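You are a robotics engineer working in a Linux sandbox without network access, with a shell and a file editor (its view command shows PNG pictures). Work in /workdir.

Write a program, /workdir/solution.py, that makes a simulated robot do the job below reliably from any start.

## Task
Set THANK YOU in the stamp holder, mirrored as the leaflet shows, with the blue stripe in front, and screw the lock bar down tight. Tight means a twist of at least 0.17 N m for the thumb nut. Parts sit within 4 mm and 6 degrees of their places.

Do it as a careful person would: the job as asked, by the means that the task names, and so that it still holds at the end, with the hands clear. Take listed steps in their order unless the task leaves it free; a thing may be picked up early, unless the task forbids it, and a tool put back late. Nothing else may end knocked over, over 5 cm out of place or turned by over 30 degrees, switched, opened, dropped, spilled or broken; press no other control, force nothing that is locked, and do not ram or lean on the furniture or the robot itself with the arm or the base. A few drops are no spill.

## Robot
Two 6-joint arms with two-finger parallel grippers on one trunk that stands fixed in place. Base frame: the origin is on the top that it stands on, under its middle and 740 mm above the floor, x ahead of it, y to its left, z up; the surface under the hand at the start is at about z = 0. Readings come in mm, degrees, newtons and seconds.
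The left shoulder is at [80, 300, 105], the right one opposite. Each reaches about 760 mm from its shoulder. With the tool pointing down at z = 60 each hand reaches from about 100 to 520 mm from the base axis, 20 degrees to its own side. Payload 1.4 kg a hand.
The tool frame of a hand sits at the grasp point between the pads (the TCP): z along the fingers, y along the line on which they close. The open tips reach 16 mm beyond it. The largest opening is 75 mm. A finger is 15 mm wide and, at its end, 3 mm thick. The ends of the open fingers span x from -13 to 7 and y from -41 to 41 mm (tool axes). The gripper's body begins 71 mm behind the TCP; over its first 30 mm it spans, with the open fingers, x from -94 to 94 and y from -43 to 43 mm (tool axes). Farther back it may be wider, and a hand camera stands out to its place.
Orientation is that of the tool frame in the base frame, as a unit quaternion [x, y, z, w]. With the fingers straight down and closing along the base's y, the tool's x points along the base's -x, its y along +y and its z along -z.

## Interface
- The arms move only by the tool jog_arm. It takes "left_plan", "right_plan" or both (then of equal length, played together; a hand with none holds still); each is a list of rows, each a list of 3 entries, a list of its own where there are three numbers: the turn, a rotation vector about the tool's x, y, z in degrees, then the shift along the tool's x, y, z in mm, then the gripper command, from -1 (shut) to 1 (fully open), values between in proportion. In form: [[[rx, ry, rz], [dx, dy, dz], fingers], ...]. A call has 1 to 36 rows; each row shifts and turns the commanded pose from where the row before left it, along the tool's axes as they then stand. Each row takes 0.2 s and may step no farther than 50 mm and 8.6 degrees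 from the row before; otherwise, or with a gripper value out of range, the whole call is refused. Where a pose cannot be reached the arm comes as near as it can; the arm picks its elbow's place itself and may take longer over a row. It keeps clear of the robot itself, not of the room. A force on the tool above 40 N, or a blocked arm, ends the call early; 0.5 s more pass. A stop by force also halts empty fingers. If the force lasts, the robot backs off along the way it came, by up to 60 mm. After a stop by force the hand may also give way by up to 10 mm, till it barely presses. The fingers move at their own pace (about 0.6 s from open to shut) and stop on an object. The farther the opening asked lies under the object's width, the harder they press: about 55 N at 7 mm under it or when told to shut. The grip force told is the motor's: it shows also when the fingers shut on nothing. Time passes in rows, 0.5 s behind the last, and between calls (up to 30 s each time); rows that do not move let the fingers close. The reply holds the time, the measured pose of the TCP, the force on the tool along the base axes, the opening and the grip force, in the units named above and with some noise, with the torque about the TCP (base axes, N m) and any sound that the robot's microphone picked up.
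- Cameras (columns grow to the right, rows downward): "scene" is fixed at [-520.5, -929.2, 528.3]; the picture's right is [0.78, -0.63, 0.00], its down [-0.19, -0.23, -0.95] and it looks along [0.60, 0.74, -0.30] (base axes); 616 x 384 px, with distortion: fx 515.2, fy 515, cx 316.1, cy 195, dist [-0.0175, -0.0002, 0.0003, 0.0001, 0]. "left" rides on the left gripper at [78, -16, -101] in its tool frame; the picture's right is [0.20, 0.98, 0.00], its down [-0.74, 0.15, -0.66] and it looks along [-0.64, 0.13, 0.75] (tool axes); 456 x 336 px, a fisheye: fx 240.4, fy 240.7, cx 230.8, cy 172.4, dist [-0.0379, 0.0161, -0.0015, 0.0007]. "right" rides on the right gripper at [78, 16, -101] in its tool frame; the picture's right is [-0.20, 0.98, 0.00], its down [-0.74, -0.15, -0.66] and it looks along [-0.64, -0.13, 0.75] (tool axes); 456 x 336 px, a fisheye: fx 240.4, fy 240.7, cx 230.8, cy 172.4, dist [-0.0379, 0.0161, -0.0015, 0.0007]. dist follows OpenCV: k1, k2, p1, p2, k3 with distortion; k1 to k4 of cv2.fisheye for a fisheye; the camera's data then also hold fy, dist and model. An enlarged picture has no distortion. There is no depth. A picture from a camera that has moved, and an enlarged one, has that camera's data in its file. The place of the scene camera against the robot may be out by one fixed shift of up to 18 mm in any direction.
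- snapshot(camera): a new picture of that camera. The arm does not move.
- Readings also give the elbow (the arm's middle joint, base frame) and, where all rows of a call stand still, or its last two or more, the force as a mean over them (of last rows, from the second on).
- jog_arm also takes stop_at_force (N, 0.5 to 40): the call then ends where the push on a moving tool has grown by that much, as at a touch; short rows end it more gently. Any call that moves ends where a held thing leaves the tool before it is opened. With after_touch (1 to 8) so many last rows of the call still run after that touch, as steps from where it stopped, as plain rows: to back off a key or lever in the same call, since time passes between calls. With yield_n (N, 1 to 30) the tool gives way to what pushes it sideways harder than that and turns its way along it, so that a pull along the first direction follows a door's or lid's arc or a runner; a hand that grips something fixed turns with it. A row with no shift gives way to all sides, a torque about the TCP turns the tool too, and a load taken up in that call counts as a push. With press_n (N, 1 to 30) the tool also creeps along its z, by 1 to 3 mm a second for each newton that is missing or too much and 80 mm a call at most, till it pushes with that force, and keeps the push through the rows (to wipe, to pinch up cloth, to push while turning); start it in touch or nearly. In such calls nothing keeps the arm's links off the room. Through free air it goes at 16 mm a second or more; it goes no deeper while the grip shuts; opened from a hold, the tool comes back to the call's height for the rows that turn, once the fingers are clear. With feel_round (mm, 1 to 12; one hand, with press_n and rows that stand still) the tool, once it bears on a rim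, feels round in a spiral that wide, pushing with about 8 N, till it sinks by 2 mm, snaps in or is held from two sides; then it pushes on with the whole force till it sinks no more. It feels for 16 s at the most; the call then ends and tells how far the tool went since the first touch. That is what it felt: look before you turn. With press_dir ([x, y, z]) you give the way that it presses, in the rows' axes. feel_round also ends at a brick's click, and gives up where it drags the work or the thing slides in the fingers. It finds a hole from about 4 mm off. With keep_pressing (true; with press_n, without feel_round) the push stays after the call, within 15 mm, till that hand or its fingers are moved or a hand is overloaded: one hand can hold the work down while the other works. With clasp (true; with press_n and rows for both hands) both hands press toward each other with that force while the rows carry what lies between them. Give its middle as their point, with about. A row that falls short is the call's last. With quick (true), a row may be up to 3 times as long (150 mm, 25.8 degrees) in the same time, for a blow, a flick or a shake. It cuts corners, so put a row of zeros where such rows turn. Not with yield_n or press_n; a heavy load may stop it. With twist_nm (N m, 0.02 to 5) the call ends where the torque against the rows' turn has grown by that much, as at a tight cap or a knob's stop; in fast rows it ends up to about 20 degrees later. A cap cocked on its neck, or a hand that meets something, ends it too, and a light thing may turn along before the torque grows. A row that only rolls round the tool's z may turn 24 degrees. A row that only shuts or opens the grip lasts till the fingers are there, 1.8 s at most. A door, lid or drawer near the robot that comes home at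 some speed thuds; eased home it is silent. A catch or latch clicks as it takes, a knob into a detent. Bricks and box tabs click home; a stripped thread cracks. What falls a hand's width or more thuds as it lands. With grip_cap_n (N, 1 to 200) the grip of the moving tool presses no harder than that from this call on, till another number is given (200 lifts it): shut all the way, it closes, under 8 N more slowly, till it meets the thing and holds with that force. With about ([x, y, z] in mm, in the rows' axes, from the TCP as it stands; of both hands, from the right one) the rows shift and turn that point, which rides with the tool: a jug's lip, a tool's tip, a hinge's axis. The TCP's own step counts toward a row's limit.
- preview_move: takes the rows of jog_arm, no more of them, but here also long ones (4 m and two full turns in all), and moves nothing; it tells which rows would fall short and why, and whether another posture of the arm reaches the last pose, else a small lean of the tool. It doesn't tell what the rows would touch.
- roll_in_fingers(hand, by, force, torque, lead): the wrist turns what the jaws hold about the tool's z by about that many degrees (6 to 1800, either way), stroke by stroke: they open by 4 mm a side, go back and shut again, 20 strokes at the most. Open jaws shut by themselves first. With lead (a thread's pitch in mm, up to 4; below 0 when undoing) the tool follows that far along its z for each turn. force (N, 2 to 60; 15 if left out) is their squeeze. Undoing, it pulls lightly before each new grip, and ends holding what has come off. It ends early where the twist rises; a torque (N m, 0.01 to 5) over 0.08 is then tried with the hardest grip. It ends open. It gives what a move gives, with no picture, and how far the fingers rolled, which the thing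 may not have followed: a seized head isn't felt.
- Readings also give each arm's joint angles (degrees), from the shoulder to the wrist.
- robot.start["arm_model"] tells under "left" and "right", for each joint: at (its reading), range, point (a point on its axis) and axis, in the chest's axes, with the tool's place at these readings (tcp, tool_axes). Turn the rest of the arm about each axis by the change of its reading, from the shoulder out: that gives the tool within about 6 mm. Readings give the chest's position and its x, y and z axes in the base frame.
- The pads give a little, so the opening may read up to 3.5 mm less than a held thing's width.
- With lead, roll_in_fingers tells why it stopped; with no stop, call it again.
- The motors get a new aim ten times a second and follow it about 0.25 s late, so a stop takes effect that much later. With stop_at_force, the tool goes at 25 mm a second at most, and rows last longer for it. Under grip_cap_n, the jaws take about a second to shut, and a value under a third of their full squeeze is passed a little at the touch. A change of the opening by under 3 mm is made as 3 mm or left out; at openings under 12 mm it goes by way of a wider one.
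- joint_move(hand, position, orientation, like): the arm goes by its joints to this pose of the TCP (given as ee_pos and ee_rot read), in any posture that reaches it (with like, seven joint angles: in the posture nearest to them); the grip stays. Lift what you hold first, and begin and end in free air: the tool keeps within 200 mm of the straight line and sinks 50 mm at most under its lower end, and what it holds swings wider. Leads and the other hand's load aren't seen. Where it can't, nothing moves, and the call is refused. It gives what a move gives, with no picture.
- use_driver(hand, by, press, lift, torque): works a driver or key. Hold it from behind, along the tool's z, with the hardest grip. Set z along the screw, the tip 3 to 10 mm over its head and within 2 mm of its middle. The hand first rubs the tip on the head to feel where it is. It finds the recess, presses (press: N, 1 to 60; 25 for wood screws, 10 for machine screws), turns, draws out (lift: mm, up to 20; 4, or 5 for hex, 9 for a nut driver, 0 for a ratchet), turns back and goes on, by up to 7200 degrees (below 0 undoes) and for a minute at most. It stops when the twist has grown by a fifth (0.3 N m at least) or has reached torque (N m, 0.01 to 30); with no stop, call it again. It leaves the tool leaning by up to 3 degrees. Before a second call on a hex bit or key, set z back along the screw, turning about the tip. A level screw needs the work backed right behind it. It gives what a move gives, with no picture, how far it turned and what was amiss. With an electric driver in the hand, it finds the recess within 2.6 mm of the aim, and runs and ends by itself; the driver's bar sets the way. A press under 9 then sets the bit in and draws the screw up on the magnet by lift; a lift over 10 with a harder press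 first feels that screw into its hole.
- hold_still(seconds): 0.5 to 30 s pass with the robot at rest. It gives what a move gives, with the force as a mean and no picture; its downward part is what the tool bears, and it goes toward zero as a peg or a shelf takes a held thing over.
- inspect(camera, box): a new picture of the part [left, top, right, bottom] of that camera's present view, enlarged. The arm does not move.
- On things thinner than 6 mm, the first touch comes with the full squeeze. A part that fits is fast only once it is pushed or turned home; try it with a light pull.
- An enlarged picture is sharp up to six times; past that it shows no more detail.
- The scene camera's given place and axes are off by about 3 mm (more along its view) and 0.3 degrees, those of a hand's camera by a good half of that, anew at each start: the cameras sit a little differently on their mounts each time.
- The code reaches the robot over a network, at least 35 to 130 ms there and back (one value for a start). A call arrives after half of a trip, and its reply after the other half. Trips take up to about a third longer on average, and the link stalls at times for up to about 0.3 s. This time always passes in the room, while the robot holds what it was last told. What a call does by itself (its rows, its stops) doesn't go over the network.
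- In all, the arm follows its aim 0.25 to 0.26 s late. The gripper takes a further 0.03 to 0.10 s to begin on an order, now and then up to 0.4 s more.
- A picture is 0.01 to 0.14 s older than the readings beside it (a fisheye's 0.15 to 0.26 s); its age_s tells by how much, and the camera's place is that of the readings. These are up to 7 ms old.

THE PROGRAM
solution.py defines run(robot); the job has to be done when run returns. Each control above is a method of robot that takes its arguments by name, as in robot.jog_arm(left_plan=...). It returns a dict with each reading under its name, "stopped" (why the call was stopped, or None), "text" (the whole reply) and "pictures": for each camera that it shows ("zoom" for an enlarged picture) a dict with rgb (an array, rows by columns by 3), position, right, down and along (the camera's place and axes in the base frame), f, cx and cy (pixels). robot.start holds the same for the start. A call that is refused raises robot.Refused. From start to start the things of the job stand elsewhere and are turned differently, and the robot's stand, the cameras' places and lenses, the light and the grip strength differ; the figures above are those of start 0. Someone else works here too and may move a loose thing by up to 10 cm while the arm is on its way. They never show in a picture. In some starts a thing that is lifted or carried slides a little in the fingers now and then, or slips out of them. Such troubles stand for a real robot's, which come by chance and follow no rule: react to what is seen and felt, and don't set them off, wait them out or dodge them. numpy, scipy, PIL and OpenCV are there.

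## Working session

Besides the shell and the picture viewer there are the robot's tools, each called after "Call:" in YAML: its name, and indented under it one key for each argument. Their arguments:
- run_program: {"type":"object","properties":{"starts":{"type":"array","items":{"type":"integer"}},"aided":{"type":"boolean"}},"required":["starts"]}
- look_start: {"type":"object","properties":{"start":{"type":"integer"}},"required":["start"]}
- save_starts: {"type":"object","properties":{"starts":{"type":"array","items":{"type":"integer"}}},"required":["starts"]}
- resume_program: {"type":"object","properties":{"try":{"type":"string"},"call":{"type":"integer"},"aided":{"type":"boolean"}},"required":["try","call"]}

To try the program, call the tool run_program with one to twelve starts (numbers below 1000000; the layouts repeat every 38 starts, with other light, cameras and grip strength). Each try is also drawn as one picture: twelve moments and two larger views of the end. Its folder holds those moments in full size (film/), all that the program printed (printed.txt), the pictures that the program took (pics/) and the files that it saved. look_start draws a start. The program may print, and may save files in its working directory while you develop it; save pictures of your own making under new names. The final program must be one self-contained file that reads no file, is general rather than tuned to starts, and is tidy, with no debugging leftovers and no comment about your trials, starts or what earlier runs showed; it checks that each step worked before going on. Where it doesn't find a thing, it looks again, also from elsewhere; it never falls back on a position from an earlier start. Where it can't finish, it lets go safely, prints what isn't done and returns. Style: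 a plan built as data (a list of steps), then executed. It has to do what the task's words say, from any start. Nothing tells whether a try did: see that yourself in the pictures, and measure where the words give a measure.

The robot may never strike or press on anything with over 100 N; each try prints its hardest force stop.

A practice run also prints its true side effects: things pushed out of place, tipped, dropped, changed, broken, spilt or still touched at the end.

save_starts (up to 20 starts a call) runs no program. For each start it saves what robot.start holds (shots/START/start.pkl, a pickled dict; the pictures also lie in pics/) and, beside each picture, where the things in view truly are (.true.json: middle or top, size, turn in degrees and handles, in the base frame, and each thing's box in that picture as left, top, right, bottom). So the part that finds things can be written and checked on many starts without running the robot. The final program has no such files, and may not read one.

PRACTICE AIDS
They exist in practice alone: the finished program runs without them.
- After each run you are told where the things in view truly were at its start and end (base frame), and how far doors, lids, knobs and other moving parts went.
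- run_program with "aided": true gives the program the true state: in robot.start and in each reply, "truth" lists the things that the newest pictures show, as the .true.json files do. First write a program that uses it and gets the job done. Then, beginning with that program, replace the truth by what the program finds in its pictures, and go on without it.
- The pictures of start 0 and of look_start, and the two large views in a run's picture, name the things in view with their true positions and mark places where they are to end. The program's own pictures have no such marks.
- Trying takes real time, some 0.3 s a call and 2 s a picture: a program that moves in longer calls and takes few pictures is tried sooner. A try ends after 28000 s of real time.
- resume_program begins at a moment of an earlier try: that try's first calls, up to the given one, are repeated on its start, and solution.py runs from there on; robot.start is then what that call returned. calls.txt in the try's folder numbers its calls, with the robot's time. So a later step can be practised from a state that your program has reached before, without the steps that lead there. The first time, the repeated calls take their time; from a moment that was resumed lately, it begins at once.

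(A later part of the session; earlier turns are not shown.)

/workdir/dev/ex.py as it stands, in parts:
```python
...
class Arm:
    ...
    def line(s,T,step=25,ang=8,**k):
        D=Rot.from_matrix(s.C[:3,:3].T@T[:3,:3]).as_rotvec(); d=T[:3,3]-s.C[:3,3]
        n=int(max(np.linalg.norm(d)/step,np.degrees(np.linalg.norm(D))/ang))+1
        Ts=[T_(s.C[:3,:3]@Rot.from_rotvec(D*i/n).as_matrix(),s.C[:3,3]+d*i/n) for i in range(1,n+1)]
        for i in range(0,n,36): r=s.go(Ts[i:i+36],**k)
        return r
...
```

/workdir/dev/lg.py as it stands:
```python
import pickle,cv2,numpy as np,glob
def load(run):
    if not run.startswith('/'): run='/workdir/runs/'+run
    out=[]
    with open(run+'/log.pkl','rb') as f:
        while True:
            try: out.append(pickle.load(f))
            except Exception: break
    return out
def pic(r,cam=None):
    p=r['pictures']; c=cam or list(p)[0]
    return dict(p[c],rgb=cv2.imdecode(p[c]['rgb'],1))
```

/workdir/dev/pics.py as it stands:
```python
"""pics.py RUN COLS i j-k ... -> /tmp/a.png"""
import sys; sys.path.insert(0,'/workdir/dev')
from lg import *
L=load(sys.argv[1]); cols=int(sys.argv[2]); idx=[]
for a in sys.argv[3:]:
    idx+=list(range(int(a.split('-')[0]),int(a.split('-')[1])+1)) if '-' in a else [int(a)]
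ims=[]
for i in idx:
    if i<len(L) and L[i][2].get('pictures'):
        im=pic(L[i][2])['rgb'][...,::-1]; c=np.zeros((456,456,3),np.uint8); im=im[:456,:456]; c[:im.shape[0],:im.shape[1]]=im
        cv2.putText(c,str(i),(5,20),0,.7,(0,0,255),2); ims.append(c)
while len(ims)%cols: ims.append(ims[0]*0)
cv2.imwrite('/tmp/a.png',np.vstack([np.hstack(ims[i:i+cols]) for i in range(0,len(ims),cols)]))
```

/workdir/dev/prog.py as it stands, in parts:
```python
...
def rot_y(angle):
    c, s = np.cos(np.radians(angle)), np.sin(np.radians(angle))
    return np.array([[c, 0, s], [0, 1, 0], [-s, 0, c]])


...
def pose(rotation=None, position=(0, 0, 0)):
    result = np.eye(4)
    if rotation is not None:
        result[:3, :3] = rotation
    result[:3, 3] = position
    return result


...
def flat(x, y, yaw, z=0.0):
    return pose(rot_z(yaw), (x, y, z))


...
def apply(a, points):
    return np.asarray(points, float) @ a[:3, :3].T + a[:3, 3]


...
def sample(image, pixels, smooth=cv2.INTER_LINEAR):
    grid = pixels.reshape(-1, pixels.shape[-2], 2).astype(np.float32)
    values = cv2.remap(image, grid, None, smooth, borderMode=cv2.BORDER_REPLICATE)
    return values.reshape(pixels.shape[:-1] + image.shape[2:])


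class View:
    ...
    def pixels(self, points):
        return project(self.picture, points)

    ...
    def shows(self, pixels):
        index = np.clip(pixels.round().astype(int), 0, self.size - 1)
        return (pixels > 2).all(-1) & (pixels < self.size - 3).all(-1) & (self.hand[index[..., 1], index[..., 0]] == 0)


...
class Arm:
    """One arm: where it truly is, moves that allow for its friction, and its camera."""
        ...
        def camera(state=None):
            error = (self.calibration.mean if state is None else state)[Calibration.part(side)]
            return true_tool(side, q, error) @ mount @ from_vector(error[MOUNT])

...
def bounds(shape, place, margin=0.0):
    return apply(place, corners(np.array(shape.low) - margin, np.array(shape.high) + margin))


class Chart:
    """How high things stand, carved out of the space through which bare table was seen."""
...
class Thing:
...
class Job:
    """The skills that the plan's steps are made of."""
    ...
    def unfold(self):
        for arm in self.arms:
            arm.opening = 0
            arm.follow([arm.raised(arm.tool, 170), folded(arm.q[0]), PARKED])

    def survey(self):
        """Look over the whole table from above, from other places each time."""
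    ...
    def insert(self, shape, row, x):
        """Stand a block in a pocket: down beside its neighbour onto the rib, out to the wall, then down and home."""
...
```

View /workdir/runs/036_start8/film.png

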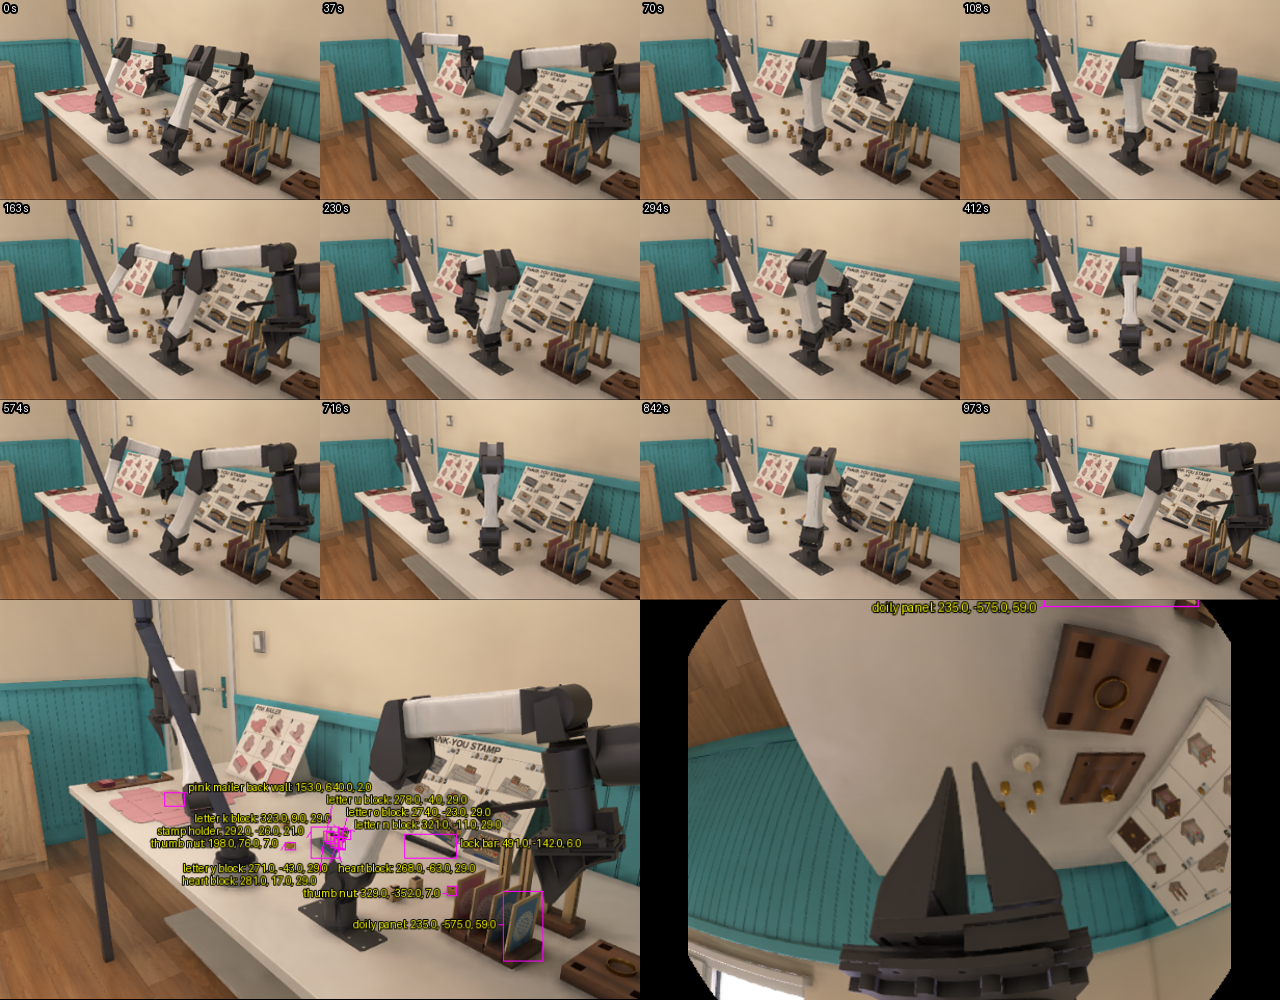

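```bash
cd /workdir && cat > dev/chartv.py <<'E'
import sys; sys.path.insert(0,'/workdir/dev')
from lg import *; from rep import dec
import prog as P, pickle
class Stop(BaseException): pass
def surveyed(run):
    """replays the survey; zooms are taken from the log in order, whatever is asked"""
    L=load(run)
    class F:
        class Refused(Exception): pass
        start=dec(L[0][2]); n=0
        def __getattr__(s,name):
            def f(**k):
                if name=='inspect':
                    c=[i for i in range(s.n+1,s.n+9) if all(L[j][0]=='inspect' for j in range(s.n+1,i+1))]
                    c=[i for i in range(s.n-8,s.n+9) if i>0 and L[i][0]=='inspect' and all(L[j][0]=='inspect' for j in range(min(i,s.n+1),max(i,s.n+1)))]
                    if not c: raise Stop()
                    i=min(c,key=lambda i:abs(np.array(L[i][1]['box'])-k['box']).sum()); return dec(L[i][2])
                s.n+=1
                while L[s.n][0]=='inspect': s.n+=1
                assert L[s.n][0]==name,(s.n,name,L[s.n][0])
                return dec(L[s.n][2])
            return f
    R=F(); j=P.Job(R); z=P.Arm.zoom
    def zoom(a,p):
        try: return z(a,p)
        except Stop: return None
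    P.Arm.zoom=zoom; C=P.Chart; keep={}
    def chart(v,l): keep['v']=v; keep['l']=l; return C(v,l)
    P.Chart=chart; j.unfold(); j.survey(); P.Chart=C; P.Arm.zoom=z
    return j,keep['v'],keep['l']
def draw(j,ch=None,k=5):
    h=(ch or j.table.chart).heights
    im=cv2.applyColorMap(np.clip(h/200*255,0,255).astype(np.uint8),cv2.COLORMAP_JET)
    im=cv2.resize(im,None,fx=k,fy=k,interpolation=cv2.INTER_NEAREST)
    px=lambda p:tuple((((p[:2]-P.Chart.origin)/10+.5)*k).astype(int)[::-1].tolist())
    for t in j.table.loose+[P.Thing(P.HOLDER,j.holder)]:
        cv2.polylines(im,[np.array([px(p) for p in P.bounds(t.shape,t.place)[[0,2,6,4]]])],True,(255,255,255),1)
    for x in range(0,700,100): cv2.line(im,px(np.array([x,-900])),px(np.array([x,900])),(0,0,0),1)
    return np.ascontiguousarray(im[::-1,::-1][int(12*k):-int(10*k)])
if __name__=='__main__':
    cv2.imwrite('/tmp/a.png',np.vstack([draw(surveyed(r)[0]) for r in sys.argv[1:]]))
E
time python dev/chartv.py 036_start8 036_start34 036_start2
```

```text
real	1m32.541s
user	2m14.721s
sys	0m1.773s
```

View /tmp/a.png

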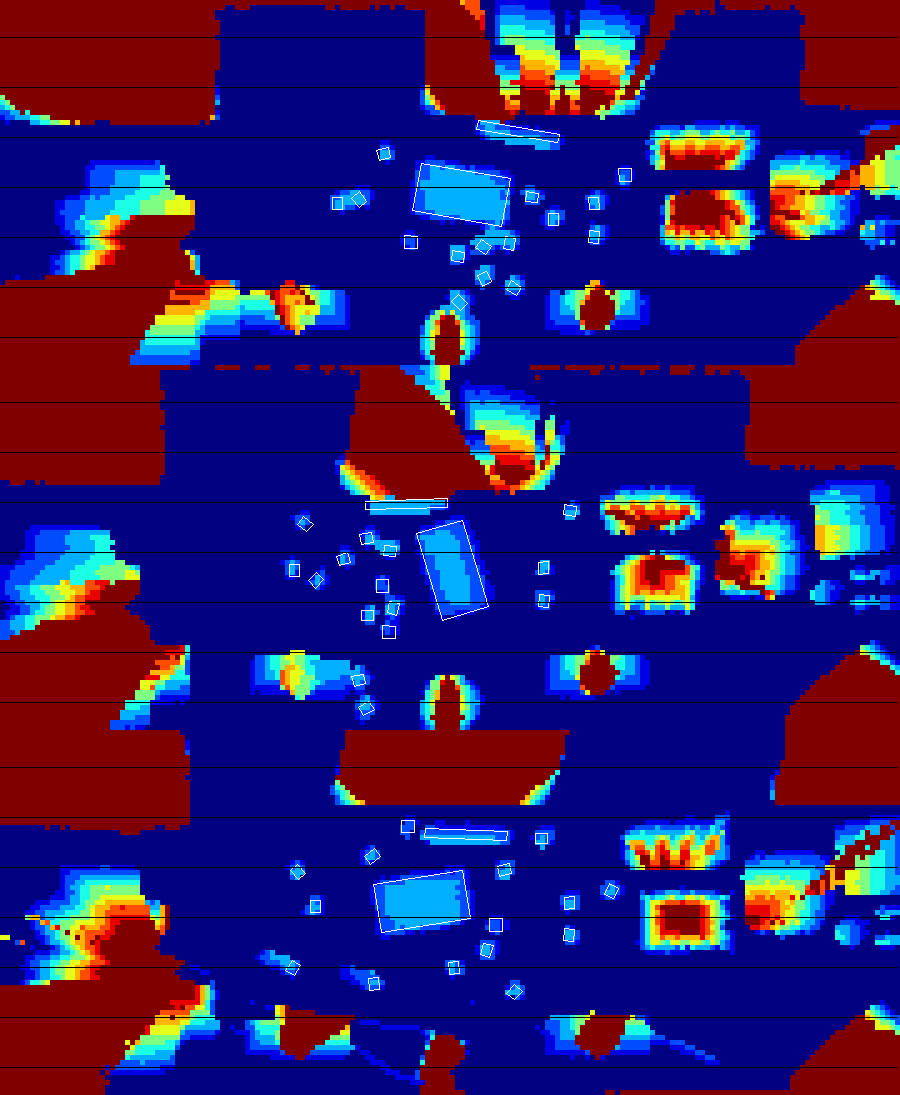

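```bash
cd /workdir && cat > dev/leaf.py <<'E'
import sys; sys.path.insert(0,'/workdir/dev')
from chartv import *
from scipy.optimize import minimize
out=[]
for run,yc,xc in (('036_start34',-10,430),('036_start2',-10,530),('036_start8',-170,450)):
    j,V,low=surveyed(run)
    pickle.dump((j.calibration.mean,[(v.picture,v.camera(),v.tool,v.width) for v in V],[(getattr(s,'name','holder'),p) for s,p in low]),open(f'/tmp/sv_{run}.pkl','wb'))
    u,w=np.meshgrid(np.arange(-260,260,2.),np.arange(330,-20,-2.))
    def warp(v,x0,yaw,lean):
        T=P.flat(x0,yc,yaw)@P.pose(P.rot_y(lean)); pts=P.apply(T,np.dstack([0*u,-u,w]))
        px=v.pixels(P.apply(P.inv(v.camera()),pts)); return P.sample(v.rgb,px),v.shows(px)&(P.apply(P.inv(v.camera()),pts)[...,2]>30)
    m=(abs(u)<150)&(w>20)&(w<180)
    best=None
    cand=sorted(V,key=lambda v:-(warp(v,xc,0,35)[1]&m).sum())[:5]
    def cost(p):
        W=[warp(v,*p) for v in cand]; c=0
        G=[cv2.GaussianBlur(np.log(a[...,1]),(0,0),2)-cv2.GaussianBlur(np.log(a[...,1]),(0,0),12) for a,_ in W]
        for a in range(len(W)):
            for b in range(a):
                k=W[a][1]&W[b][1]&m
                if k.sum()>2000: c-=np.corrcoef(G[a][k],G[b][k])[0,1]
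        return c
    g=min(((cost((x,0,l)),x,l) for x in range(xc-30,xc+60,10) for l in range(10,70,8)))
    r=minimize(cost,(g[1],0,g[2]),method='Nelder-Mead',options=dict(initial_simplex=np.array((g[1],0,g[2]))+np.vstack([np.zeros(3),np.eye(3)*5]),maxfev=150))
    print(run,r.x,r.fun)
    out.append(np.hstack([warp(v,*r.x)[0] for v in cand[:3]]))
cv2.imwrite('/tmp/a.png',np.vstack(out)[...,::-1])
E
time python dev/leaf.py
```

```text
036_start34 [419.08  -0.1   30.54] -8.003674414808167
036_start2 [527.46  -0.25  30.2 ] -9.710947638936698
036_start8 [444.91  -0.57  31.77] -5.490364230909264[ WARN:0@123.455] global loadsave.cpp:1063 imwrite_ Unsupported depth image for selected encoder is fallbacked to CV_8U.

real	2m4.095s
user	2m45.728s
sys	0m1.902s
```

View /tmp/a.png

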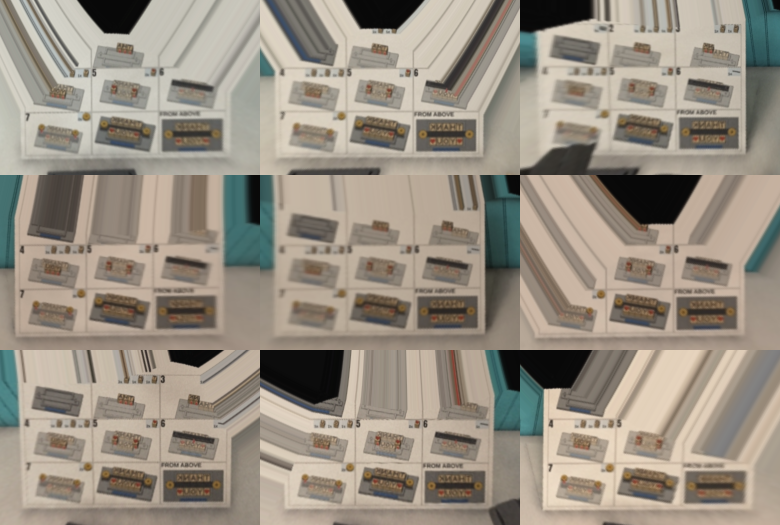

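```bash
cd /workdir && python dev/pics.py 036_start8 3 470 511 538 554 557 && python - <<'E'
import cv2,glob,numpy as np
a=cv2.imread('/tmp/a.png'); f=sorted(glob.glob('/workdir/runs/036_start8/film/*'))
print(f[-3:]); b=cv2.imread(f[-1]); print(b.shape)
a[456:,912:]=cv2.resize(b[int(b.shape[0]*.3):int(b.shape[0]*.8),int(b.shape[1]*.5):int(b.shape[1]*.82)],(456,456))
cv2.imwrite('/tmp/a.png',a)
E
```

```text
['/workdir/runs/036_start8/film/09_716s.png', '/workdir/runs/036_start8/film/10_842s.png', '/workdir/runs/036_start8/film/11_973s.png']
(400, 640, 3)
```

View /tmp/a.png

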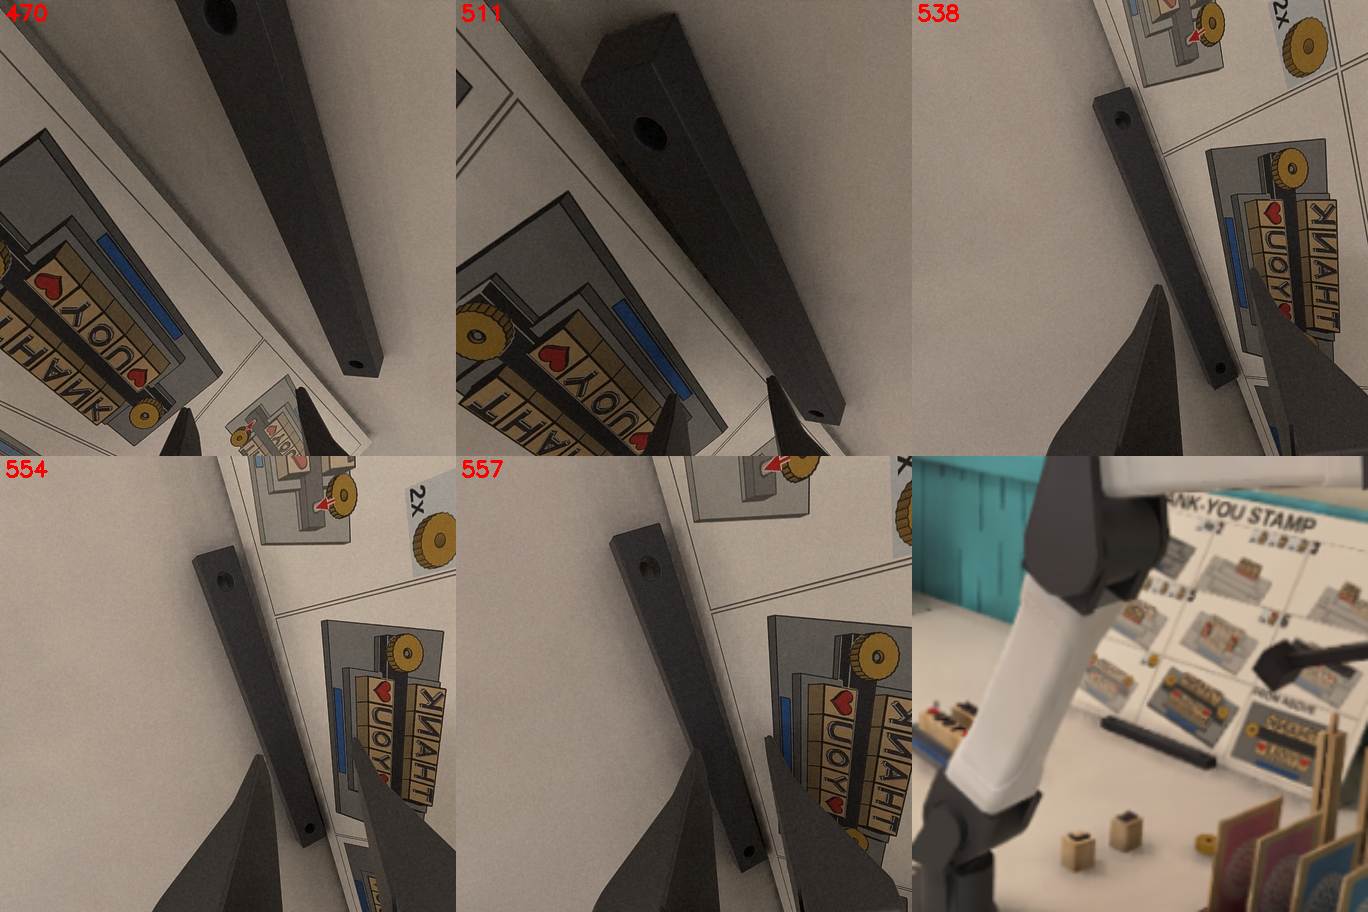

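```bash
cd /workdir && grep -A40 "===== set H" runs/036_start18/out.txt | cut -c1-170 | head -34; echo ......; grep -A32 "===== set A" runs/036_start9/out.txt | cut -c1-170
```

```text
 215  354 ===== set H
 215  354 move H left turn 0 lean -30 sway -28 (136 295 32) -> (385 175 90) effort 29.9 DETOUR
   #222 jog_arm: left hand out of reach, approached as far as the arm can: row 14 (row 14: the arm would meet the robot's body; short by 9.0 mm and 2.0 degrees)
set H: out of reach
 222  371 RECOVER
 223  372 move H left turn 180 lean -30 sway -14 (136 295 -148) -> (385 175 -90) effort 30.3 DETOUR
 225  374   blocked 15 32
 226  374   blocked 23 32
 227  374   blocked 18 32
 227  374 move H left turn 0 lean -20 sway -28 (136 295 32) -> (385 175 -120) effort 31.6 DETOUR
 229  377   blocked 25 32
 230  377   blocked 27 32
 231  377   blocked 29 32
 232  377   blocked 29 32
 233  377   blocked 26 32
 233  377 move H left turn 180 lean -10 sway -28 (136 295 -148) -> (235 25 180) effort 32.8 DETOUR
 235  380   blocked 22 32
 235  380 move H left turn 90 lean -30 sway 28 (136 295 -148) -> (385 175 0) effort 33.5 DETOUR
 237  382   blocked 13 32
 238  382   blocked 23 32
 239  382   blocked 15 32
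 239  382 move H left turn 90 lean -30 sway 14 (136 295 -148) -> (385 175 0) effort 33.8 DETOUR
 241  385   blocked 13 32
 241  385 move H left turn 180 lean -30 sway 0 (136 295 -148) -> (385 175 -90) effort 35.2 DETOUR
 243  387   blocked 9 32
 243  387 move H left turn 0 lean -20 sway -14 (136 295 32) -> (385 175 -120) effort 35.4 DETOUR
 245  389   blocked 16 32
 246  389   blocked 27 32
 247  389   blocked 23 32
 248  389   blocked 25 32
 249  389   blocked 19 32
 249  389 move H left turn 0 lean 0 sway -28 (136 295 32) -> (235 25 0) effort 36.8 DETOUR
 251  392   blocked 18 32
 251  392 move H left turn 90 lean -20 sway 28 (136 295 -148) -> (385 175 0) effort 37.1 DETOUR
......
 194  273 ===== set A
 194  273 move A right turn 180 lean 10 sway 0 (228 -119 112) -> (288 13 -96) effort 0.3 last
 203  295 NOT THERE A
 203  295 SEARCH A [ 228.  -119.1]
 204  295 move A left turn 180 lean 10 sway 0 (164 -112 106) -> (185 25 150) effort 0.1 DETOUR
 215  319   measure 0.62 1.00 s2.3 [ 0.6  1.2  0.2 -0.7  0.4  0.5]
 218  330  took w23.1 [-0.2  0.3 -0.  -1.1 -0.1  0.2]
 220  333   load 0.60 0.67 s0.0 [-0.4  1.   0.5 -1.3 -1.  -0.5] [ 0.1  0.7 -0.  -0.7 -0.4  0.1]
   #224 jog_arm: heard: thud | stopped in row 4 (left hand): the held thing left the tool; the commanded pose is now the measured one
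set A: stopped in row 4 (left hand): the held thing left the tool; the commanded pose is now the measured one
 224  338 RECOVER
 226  340 SEARCH A [ 169.3 -120.5]
 227  340   fallen 2 (214 -193 -97) 0.57 1.00 z-4.5
 227  340 move A left turn 0 lean 10 sway 0 (271 311 93) -> (288 13 -96) effort 0.0 last
 231  349 NOT THERE A
 231  349 SEARCH A [270.7 311.1]
 232  349   fallen 2 (276 314 93) 0.52 1.00 z-1.2
 232  349 move fallen block left turn 180 lean 34 sway 0 (214 -194 83) -> (285 -125 0) effort 1.8 last
 236  359 NOT THERE fallen block
 236  359 SEARCH A [ 214.  -194.1]
 237  359   fallen 0 (108 -298 -168) 0.55 1.00 z3.9
set A: it is out of reach
 237  359 RECOVER
set A: it is out of reach
 238  363 RECOVER
set A: it is out of reach
 239  364 RECOVER
set A: it is out of reach
 240  366 RECOVER
set A: it is out of reach
 241  367 RECOVER
 242  368 ===== take the hands away
 242  368 RECOVER
```

```bash
cd /workdir && grep -v -E "  at |  holder|  blocked|TRUTH|measure|  load" runs/036_start7/out.txt | cut -c1-150 | sed -n '8,100p'
```

```text
  95  111   find_holder right 0.57 1.00 s1.9 [-0.4 -0.2  0.2  2.6  0.4  0.8] (341 -4 -97)
 135  174 ===== turn the blue stripe to the front
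 135  174 ===== set T
 135  174 move T right turn 180 lean 30 sway 0 (424 -152 -177) -> (357 -48 -97) effort 4.0 last
 146  200  took w23.1 [-0.   0.3 -0.1 -1.2 -0.   0.2]
DROPPING T (25, 30, 0) [ 412.5 -159.3   85.6]
set T: it slipped out
 151  210 RECOVER
 153  213 SEARCH T [ 424.1 -152.5]
 154  213   fallen 0 (376 -243 53) 0.56 1.00 z0.3
 154  213   fallen 0 (576 -89 69) 0.49 1.00 z0.1
 154  213 move fallen block right turn 0 lean 20 sway 0 (376 -243 53) -> (360 -175 -60) effort 1.2 DETOUR
 158  219   fallen 0 (378 -243 52) 0.60 1.00 z-1.7
 162  230  took w23.1 [-0.1 -0.1 -0.   0.4 -0.  -0.5]
 174  254  set down (360 -175 -60) tilt 0
 174  254 move fallen block right turn 0 lean -34 sway 0 (359 -175 -60) -> (360 -175 0) effort 2.2 last
 179  262   fallen 0 (359 -176 -59) 0.52 1.00 z-1.3
 183  272  took w23.1 [-0.2  0.2 -0.1 -0.4 -0.  -1. ]
 196  298  set down (360 -175 0) tilt 74
 196  298 SEARCH T [ 360. -175.]
 197  298 move T right turn 180 lean 10 sway 0 (345 -176 178) -> (358 -47 -97) effort 0.0 last
 205  314  took w23.1 [-0.1 -0.1 -0.  -0.1 -0.1 -0.8]
 224  348  blocks T 40.9 t[40 22 29 y0 t0]
 224  348 ===== set H
 224  348 move H left turn 0 lean 30 sway 0 (452 132 -114) -> (360 -27 -97) effort 1.8 last
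 237  380  took w23.1 [-0.4 -0.1  0.1  0.5 -0.2 -1. ]
DROPPING H (-42, 0, 0) [471.8 123.7  86.2]
set H: it slipped out
 242  390 RECOVER
 244  393 SEARCH H [453.2 129.8]
 245  393   fallen 2 (316 161 164) 0.61 1.00 z-6.4
 245  393 move fallen block left turn 180 lean 34 sway 0 (315 160 164) -> (360 150 30) effort 1.8 last
 249  400 NOT THERE fallen block
 249  400 SEARCH H [315.  159.8]
 250  400   fallen 0 (409 287 103) 0.71 1.00 z-0.8
 250  400 move fallen block left turn 0 lean -34 sway 0 (410 287 103) -> (410 300 0) effort 1.8 last
 255  409   fallen 0 (411 287 104) 0.63 1.00 z5.8
 259  420  took w23.1 [-0.1  0.3 -0.1 -1.3 -0.   0.2]
 272  446  set down (410 300 0) tilt 74
 272  446 SEARCH H [410. 300.]
 277  450 move H left turn 0 lean 10 sway 0 (394 300 -1) -> (360 -27 -97) effort 0.0 last
 285  463  took w23.1 [ 0.1  0.  -0.  -0.   0.  -0.3]
 304  500  blocks H 20.9 h[21 21 29 y0 t0]
 304  500 ===== set A
 304  500 move A left turn -90 lean 10 sway 0 (194 221 159) -> (360 125 0) effort 0.3 DETOUR
 312  519  took w19.1 [-0.1 -0.3  0.   0.1 -0.2 -0.9]
DROPPING A (25, 30, 0) [204.1 209.   76.3]
set A: it slipped out
 317  530 RECOVER
 319  533 SEARCH A [195.7 226.4]
 320  533   fallen 0 (128 188 62) 0.66 1.00 z3.2
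 320  533 move A left turn 0 lean 10 sway 0 (325 266 91) -> (363 -8 -97) effort 0.0 last
 325  538 NOT THERE A
 325  538 SEARCH A [325.2 266.2]
 326  538 move A left turn 0 lean 20 sway 0 (326 266 91) -> (363 -8 -97) effort 0.2 last
 330  541 NOT THERE A
 330  541 SEARCH A [326.3 265.6]
 331  541 move A left turn 0 lean 30 sway 0 (326 266 90) -> (363 -8 -97) effort 1.1 last
 335  545 NOT THERE A
 335  545 SEARCH A [326.3 265.9]
 336  545 move A left turn 0 lean 0 sway 0 (326 266 91) -> (363 -8 -97) effort 1.8 last
 340  550 NOT THERE A
 340  550 SEARCH A [325.8 265.6]
 341  550 move A left turn 0 lean 10 sway 0 (326 265 90) -> (363 -8 -97) effort 4.0 last
 345  553 NOT THERE A
 345  553 SEARCH A [326.2 265.4]
 346  553 move A left turn 0 lean 20 sway 0 (326 266 90) -> (363 -8 -97) effort 4.2 last
 350  556 NOT THERE A
 350  556 SEARCH A [326.  265.7]
 351  556 move A left turn 0 lean 30 sway 0 (326 266 89) -> (363 -8 -97) effort 5.1 last
 355  560 NOT THERE A
 355  560 SEARCH A [325.5 265.6]
 356  560   fallen 2 (236 302 163) 0.63 1.00 z-6.0
 356  560 move A left turn 0 lean 0 sway 0 (326 265 89) -> (363 -8 -97) effort 5.8 last
 360  565 NOT THERE A
 360  565 SEARCH A [325.8 265.3]
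 369  576   fallen 2 (314 162 -14) 0.63 1.00 z-7.1
 369  576 move A left turn 180 lean 10 sway 0 (326 264 90) -> (360 125 60) effort 0.0 DETOUR
 373  581 NOT THERE A
 373  581 SEARCH A [326.1 264.3]
 374  581 move A left turn 180 lean 0 sway 0 (326 264 90) -> (360 125 60) effort 0.2 DETOUR
 378  585 NOT THERE A
 378  585 SEARCH A [326.3 264.1]
 387  596 move A right turn 180 lean 10 sway -14 (312 160 156) -> (360 -125 -90) effort 1.2 DETOUR
 396  617 NOT THERE A
 396  617 SEARCH A [311.7 159.6]
 410  640   fallen 2 (263 149 -78) 0.71 0.90 z-4.1
 410  640 move A right turn 180 lean 10 sway 0 (406 -267 137) -> (363 -8 -97) effort 0.6 last
 417  658 NOT THERE A
 417  658 SEARCH A [ 406.1 -267. ]
 426  671   fallen 2 (327 -246 -87) 0.65 1.00 z-1.3
 426  671 move fallen block left turn 180 lean 34 sway 0 (263 149 102) -> (260 100 0) effort 1.9 last
 433  689 NOT THERE fallen block
```

```bash
cd /workdir && python dev/pics.py 036_start7 3 245 320 325 326 356 378-388 && python -c "
import cv2;a=cv2.imread('/tmp/a.png');cv2.imwrite('/tmp/a.png',a[:912])"
```

```text
(no output)
```

View /tmp/a.png

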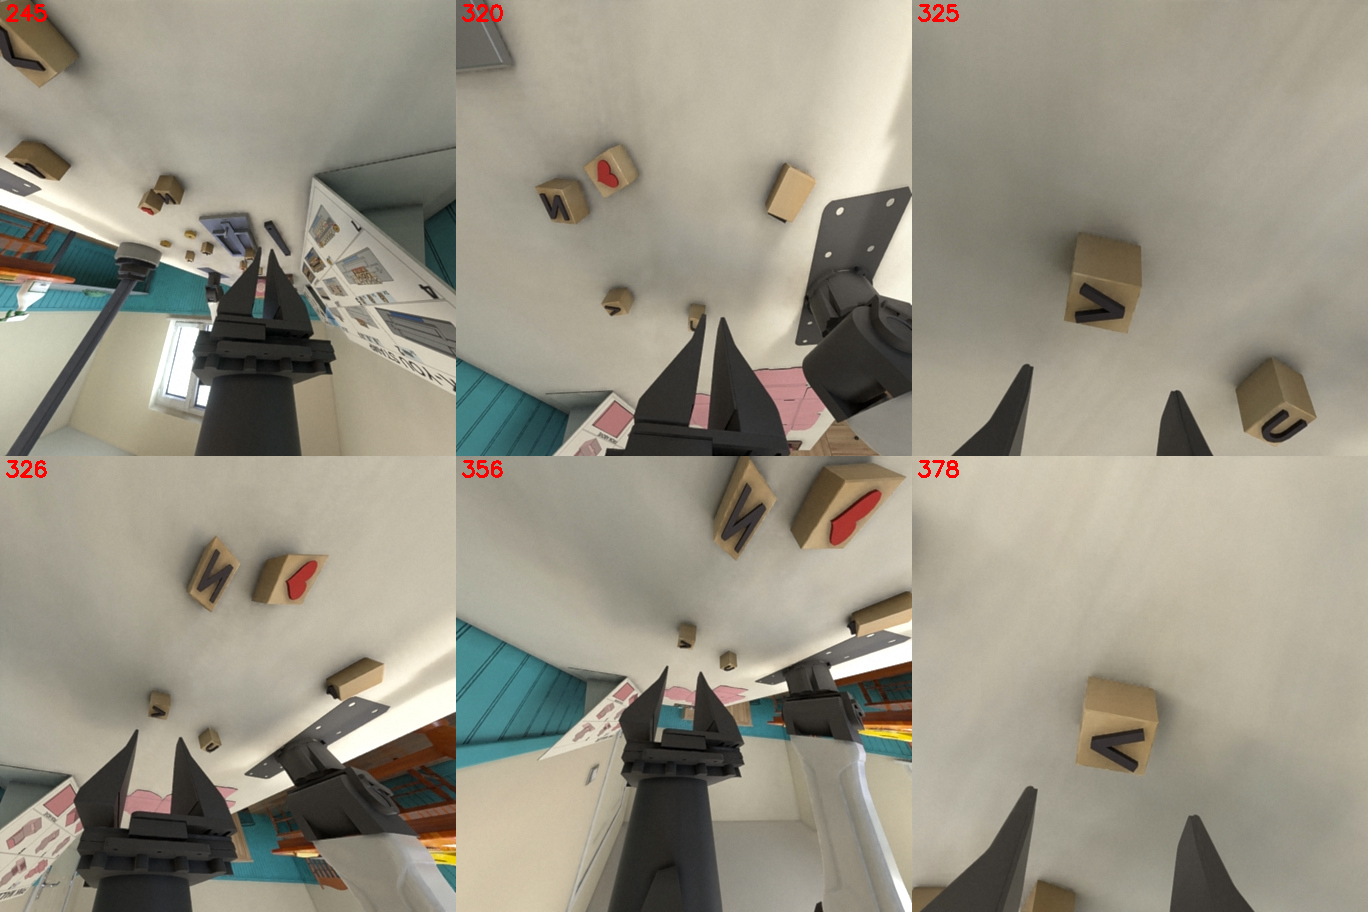

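```bash
cd /workdir && grep -v -E "  at |  holder|  blocked|TRUTH|measure|  load|took|find_holder" runs/036_start2/out.txt | cut -c1-130 | sed -n '5,75p'
```

```text
 129  156 move T right turn 180 lean 10 sway 0 (352 -328 63) -> (363 13 -81) effort 3.9 last
DROPPING T (25, 30, 0) [ 350.3 -311.7   74. ]
set T: it slipped out
 143  188 RECOVER
 145  190 SEARCH T [ 353.4 -327.7]
 146  190   fallen 0 (292 -311 -129) 0.71 1.00 z-2.5
 146  190 move fallen block right turn 180 lean -20 sway 0 (292 -311 -129) -> (385 -200 120) effort 0.8 DETOUR
 150  199   fallen 0 (292 -310 -127) 0.63 1.00 z-2.0
 167  234  set down (385 -200 120) tilt 0
 167  234 move fallen block right turn 0 lean -34 sway 0 (385 -200 120) -> (385 -200 -30) effort 1.8 last
 172  245   fallen 0 (385 -197 120) 0.57 1.00 z-2.8
 191  286  set down (385 -200 -30) tilt 74
 191  286 SEARCH T [ 385. -200.]
 192  286 move T right turn 180 lean 10 sway 0 (377 -195 151) -> (363 13 -81) effort 0.0 last
 224  343  blocks T 41.1 t[40 21 29 y-1 t0]
 224  343 ===== set H
 224  343 move H left turn 0 lean 10 sway 0 (391 298 -48) -> (360 33 -81) effort 0.0 last
DROPPING H (0, -40, 0) [409.5 287.2  92. ]
set H: it slipped out
 244  383 RECOVER
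 246  386 SEARCH H [397.  297.4]
 247  386   fallen 0 (387 315 139) 0.61 1.00 z1.9
 247  386 move fallen block left turn 180 lean 34 sway 0 (386 315 139) -> (385 350 60) effort 1.8 last
 251  390   fallen 0 (387 315 139) 0.59 1.00 z0.2
set H: its place on the table is taken
 263  410 RECOVER
 274  432  set down (385 350 120) tilt 0
 275  434 move fallen block left turn 0 lean -34 sway 0 (383 350 120) -> (385 350 0) effort 1.8 last
 280  445   fallen 0 (384 350 120) 0.57 1.00 z-2.2
 298  481  set down (385 350 0) tilt 74
 298  481 SEARCH H [385. 350.]
 304  487 move H left turn 0 lean 10 sway 0 (370 349 -0) -> (360 33 -81) effort 0.0 last
 331  536  blocks H 20.7 h[21 21 29 y-1 t0]
 331  536 ===== set A
 331  536 move A right turn 180 lean 10 sway 0 (396 -116 -167) -> (357 53 -81) effort 0.7 last
DROPPING A (42, 0, 0) [ 403.  -133.1   81.7]
set A: it slipped out
 349  574 RECOVER
 351  576 SEARCH A [ 399.4 -115.8]
 356  580   fallen 0 (522 -101 95) 0.65 1.00 z3.9
 356  580 move fallen block right turn 0 lean -30 sway 28 (521 -101 95) -> (385 -175 120) effort 88.9 DETOUR
 360  587 NOT THERE fallen block
 360  587 SEARCH A [ 520.7 -100.8]
 365  593   fallen 0 (520 -103 -77) 0.55 1.00 z0.7
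 365  593 move fallen block right turn 180 lean -30 sway 28 (520 -103 -77) -> (310 -150 120) effort 81.7 DETOUR
 369  602 NOT THERE fallen block
 369  602 SEARCH A [ 519.8 -103.3]
 375  611   fallen 0 (523 -103 -77) 0.60 1.00 z3.8
 375  611 move fallen block right turn 180 lean -30 sway 28 (522 -103 -77) -> (310 -150 120) effort 88.9 DETOUR
 380  620 NOT THERE fallen block
 380  620 SEARCH A [ 521.7 -103.1]
 386  630   fallen 0 (519 -104 -77) 0.57 1.00 z1.2
 386  630 move fallen block right turn 180 lean -20 sway 28 (519 -104 -77) -> (385 -175 120) effort 82.3 DETOUR
 390  638 NOT THERE fallen block
 390  638 SEARCH A [ 518.8 -103.8]
 396  647   fallen 0 (521 -103 -77) 0.55 1.00 z1.9
 396  647 move fallen block right turn 180 lean -30 sway 28 (520 -103 -77) -> (310 -150 120) effort 90.1 DETOUR
 400  655 NOT THERE fallen block
 400  655 SEARCH A [ 520.3 -103.1]
 406  664   fallen 0 (522 -103 102) 0.58 1.00 z3.3
 406  664 move fallen block right turn 180 lean 30 sway -28 (521 -103 102) -> (385 -175 120) effort 90.9 DETOUR
 410  672   fallen 0 (521 -102 101) 0.47 1.00 z-1.5
set A: the fingers did not get round it
 413  683 RECOVER
 415  686 move fallen block left turn 180 lean 30 sway -28 (522 -103 101) -> (335 -100 150) effort 95.4 DETOUR
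 425  705 NOT THERE fallen block
 425  705 SEARCH A [ 522.4 -103.2]
 426  705   fallen 0 (478 -129 90) 0.53 1.00 z-1.7
 426  705 move fallen block right turn 180 lean -20 sway -14 (478 -130 90) -> (385 -175 120) effort 7.6 DETOUR
 434  723   fallen 0 (480 -133 89) 0.57 1.00 z-2.2
set A: the fingers did not get round it
```

View /workdir/runs/036_start2/film.png

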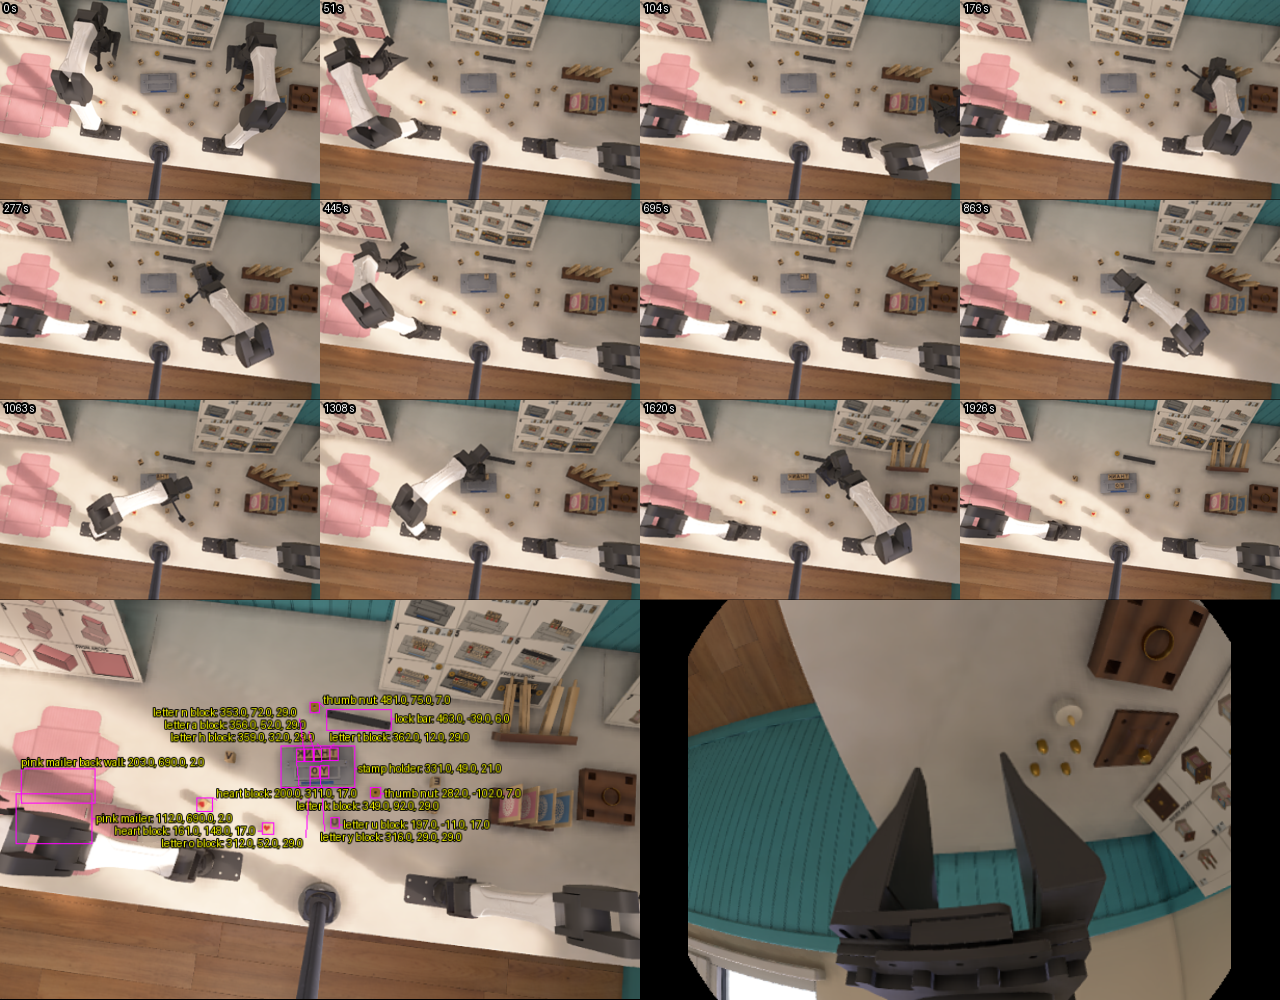

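```bash
cd /workdir && grep -v -E "  at |  holder|  blocked|TRUTH|measure|  load|took|find_holder|SEARCH|RECOVER" runs/036_start2/out.txt | cut -c1-110 | awk 'NR>62' | grep -E "move|set [A-Z]|NOT|DROP" | sed -e 's/fallen block/FB/' | head -60
```

```text
 463  782 move FB right turn 0 lean -34 sway 0 (385 -176 120) -> (385 -175 0) effort 1.8 last
 485  828 move A right turn 0 lean 10 sway 0 (373 -175 1) -> (260 -25 0) effort 0.0 DETOUR
 507  866 move A left turn 0 lean 10 sway 0 (261 -25 -0) -> (357 53 -81) effort 0.0 last
 541  931 ===== set N
 541  931 move N left turn 0 lean 10 sway 0 (234 -78 -109) -> (354 72 -81) effort 0.0 last
DROPPING N (0, 45, 0) [245.9 -70.7  80.3]
set N: it slipped out
 559  960 move FB left turn 0 lean -20 sway 14 (292 -72 -7) -> (260 -25 -150) effort 4.2 DETOUR
 581 1004 move FB left turn 0 lean -34 sway 0 (261 -24 -150) -> (260 -25 -60) effort 1.8 last
 605 1044 move N left turn 0 lean 10 sway 0 (252 -9 28) -> (354 72 -81) effort 0.0 last
 634 1101 ===== set K
 634 1101 move K left turn 0 lean 20 sway 0 (425 153 37) -> (351 92 -81) effort 0.4 last
DROPPING K (25, 30, 0) [418.6 135.2  66.3]
set K: it slipped out
 654 1134 move K right turn 180 lean 20 sway 0 (463 -190 -80) -> (351 92 -81) effort 2.2 last
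 661 1150 NOT THERE K
 662 1150 move FB right turn 0 lean -34 sway 0 (331 -247 93) -> (385 -225 30) effort 1.8 last
 666 1155 NOT THERE FB
 679 1176 move FB left turn 0 lean 0 sway 0 (341 234 -33) -> (385 225 60) effort 0.0 DETOUR
 704 1227 move FB left turn 0 lean -34 sway 0 (385 226 60) -> (385 225 0) effort 1.8 last
 729 1271 move K left turn 0 lean 10 sway 0 (371 224 -3) -> (351 92 -81) effort 0.0 last
 758 1321 ===== set Y
 758 1321 move Y right turn 180 lean 20 sway 0 (460 -190 178) -> (316 31 -81) effort 2.8 last
DROPPING Y (0, 45, 0) [ 448.3 -185.7   68.1]
set Y: it slipped out
 778 1359 move Y left turn 0 lean 10 sway 0 (326 267 -89) -> (316 31 -81) effort 0.0 last
 785 1374 NOT THERE Y
 798 1391 move FB right turn 0 lean -20 sway -14 (605 -319 -108) -> (385 -225 120) effort 2.2 DETOUR
 805 1404 NOT THERE FB
 806 1404 move FB right turn 180 lean 20 sway 14 (578 -286 -95) -> (385 -200 120) effort 3.0 DETOUR
 810 1414 NOT THERE FB
 815 1421 move FB right turn 0 lean 40 sway 0 (461 -411 -108) -> (310 -150 120) effort 105.8 DETOUR
 819 1430 NOT THERE FB
 833 1457 move FB right turn 0 lean 30 sway 14 (609 -275 80) -> (360 -150 60) effort 3.2 DETOUR
 837 1463 NOT THERE FB
 957 1611 move FB right turn 180 lean 34 sway 0 (372 -84 -123) -> (360 -125 120) effort 1.8 last
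 979 1656 move Y right turn 180 lean 10 sway 0 (369 -137 118) -> (317 31 -81) effort 0.0 last
1007 1709 ===== set O
1007 1709 move O left turn 0 lean 10 sway 0 (149 -136 -133) -> (314 51 -81) effort 0.0 last
DROPPING O (0, -40, 0) [ 138.8 -147.7   86.2]
set O: it slipped out
1031 1756 move FB left turn 180 lean 34 sway 0 (137 -143 53) -> (160 25 -120) effort 1.8 last
1071 1830 move FB right turn 180 lean 34 sway 0 (165 36 -116) -> (160 -50 120) effort 1.8 last
1076 1835 NOT THERE FB
1094 1866 move O left turn 0 lean 10 sway 0 (166 38 -119) -> (314 51 -81) effort 0.0 last
```

```bash
cd /workdir && grep -E "move|^set [A-Z]|NOT|DROP|#|survey|holder \(" runs/036_start10/out.txt | sed -e 's/fallen block/FB/; s/effort //; s/ sway 0//' | cut -c1-100 | awk '{ if (length($0)>0) print }' | sed -n '1,75p'
```

```text
 134  169 move T left turn 180 lean 20 (454 112 113) -> (260 -25 150) 0.7 DETOUR
DROPPING T (-42, 0, 0) [471.1 121.2  66.4]
set T: it slipped out
 152  204 move FB left turn 0 lean -34 (358 120 45) -> (360 125 0) 7.6 last
 179  256 move T right turn 180 lean 30 (347 125 178) -> (367 -59 -87) 3.6 last
 209  318 move H right turn 0 lean 40 (166 265 116) -> (260 -25 90) 2.2 DETOUR
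set H: the fingers did not get round it
 219  339 move H left turn 90 lean -20 sway -14 (166 266 -63) -> (260 -25 90) 2.7 DETOUR
 227  356 NOT THERE H
 232  360 move H left turn 90 lean -10 sway -14 (168 264 -63) -> (260 -25 -90) 2.6 DETOUR
DROPPING H (25, 30, 0) [169.1 248.8  88.8]
set H: it slipped out
 248  389 move FB left turn 0 lean 20 sway -14 (467 196 -0) -> (410 250 60) 2.5 DETOUR
 253  396 NOT THERE FB
 266  412 move FB left turn 0 lean 0 (487 204 6) -> (385 200 60) 6.6 DETOUR
 270  417 NOT THERE FB
 284  433 move FB left turn 180 lean -30 sway -14 (175 344 -149) -> (385 300 90) 3.5 DETOUR
 288  438 NOT THERE FB
 294  445 move FB left turn 180 lean -30 (175 344 -151) -> (385 300 90) 5.4 DETOUR
 315  485 move FB left turn 0 lean -34 (385 300 90) -> (385 300 0) 1.8 last
 342  536 move H left turn 0 lean 10 (368 299 -0) -> (365 -39 -86) 0.0 last
 373  596 move A left turn 0 lean 10 (230 -66 49) -> (364 -19 -87) 0.7 last
DROPPING A (42, 0, 0) [244.2 -80.9  76.6]
set A: it slipped out
 398  647 move A left turn 0 lean 10 (331 217 92) -> (364 -19 -87) 0.1 last
 406  663 NOT THERE A
 407  663 move A left turn 0 lean 20 (332 217 90) -> (364 -19 -87) 0.9 last
 411  666 NOT THERE A
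 412  666 move A left turn 0 lean 10 (331 217 89) -> (364 -19 -87) 4.0 last
 417  670 NOT THERE A
 418  670 move A left turn 0 lean 20 (332 218 90) -> (364 -19 -87) 4.8 last
 423  674 NOT THERE A
 424  674 move A left turn 180 lean 10 (331 217 88) -> (260 -25 30) 0.0 DETOUR
 428  684 NOT THERE A
 429  684 move A left turn 0 lean 0 (332 216 90) -> (260 -25 0) 0.2 DETOUR
 433  693 NOT THERE A
 434  693 move A left turn 180 lean 0 (332 217 90) -> (260 -25 30) 0.2 DETOUR
 438  702 NOT THERE A
 439  702 move A left turn 180 lean 20 (332 216 90) -> (260 -25 30) 0.2 DETOUR
 443  706 NOT THERE A
 444  706 move A left turn -90 lean 10 (331 215 90) -> (260 -25 0) 0.3 DETOUR
 448  713 NOT THERE A
 462  731 move FB left turn 180 lean 34 (474 199 178) -> (385 200 30) 1.9 last
 466  736 NOT THERE FB
 480  753 move FB right turn 180 lean 34 (331 -210 177) -> (385 -200 90) 2.0 last
 487  766 NOT THERE FB
 488  766 move FB left turn 0 lean -42 (331 -213 178) -> (335 -150 0) 3.4 last
 496  785 NOT THERE FB
 511  812 move FB right turn 0 lean -34 (331 -294 93) -> (385 -300 0) 1.8 last
 515  821 NOT THERE FB
 524  833 move FB right turn 180 lean 34 (332 -295 93) -> (385 -225 60) 2.0 last
 528  838 NOT THERE FB
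 529  838 move FB right turn 180 lean 42 (331 -210 178) -> (385 -200 90) 6.8 last
 533  847 NOT THERE FB
 547  867 move FB right turn 0 lean -34 (330 -295 93) -> (385 -300 0) 5.8 last
 551  872 NOT THERE FB
 561  884 move FB right turn 180 lean 34 (331 -295 93) -> (385 -225 60) 6.0 last
 565  890 NOT THERE FB
 566  890 move FB right turn 0 lean 0 (331 -293 -85) -> (385 -300 -90) 0.0 DETOUR
 571  898 NOT THERE FB
 572  898 move FB right turn 0 lean 0 (330 -295 92) -> (385 -225 60) 0.0 DETOUR
 576  909 NOT THERE FB
 585  922 move FB right turn 0 lean 10 (331 -295 -87) -> (385 -300 -90) 0.2 DETOUR
 589  927 NOT THERE FB
 590  927 move FB right turn 0 lean -10 (330 -294 -87) -> (385 -225 90) 0.2 DETOUR
 594  934 NOT THERE FB
 603  946 move FB right turn 0 lean -10 (331 -295 93) -> (385 -300 90) 0.2 DETOUR
 607  956 NOT THERE FB
 616  968 move FB right turn 90 lean 0 (331 -295 -87) -> (385 -300 -90) 0.3 DETOUR
 620  976 NOT THERE FB
 630  986 move FB right turn 0 lean 20 (331 -295 -87) -> (385 -300 -90) 0.5 DETOUR
 634  992 NOT THERE FB
 635  992 move FB right turn 0 lean 10 (330 -293 92) -> (385 -225 0) 0.4 DETOUR
 639 1004 NOT THERE FB
 640 1004 move FB right turn 0 lean -20 (331 -297 91) -> (385 -300 90) 0.5 DETOUR
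```

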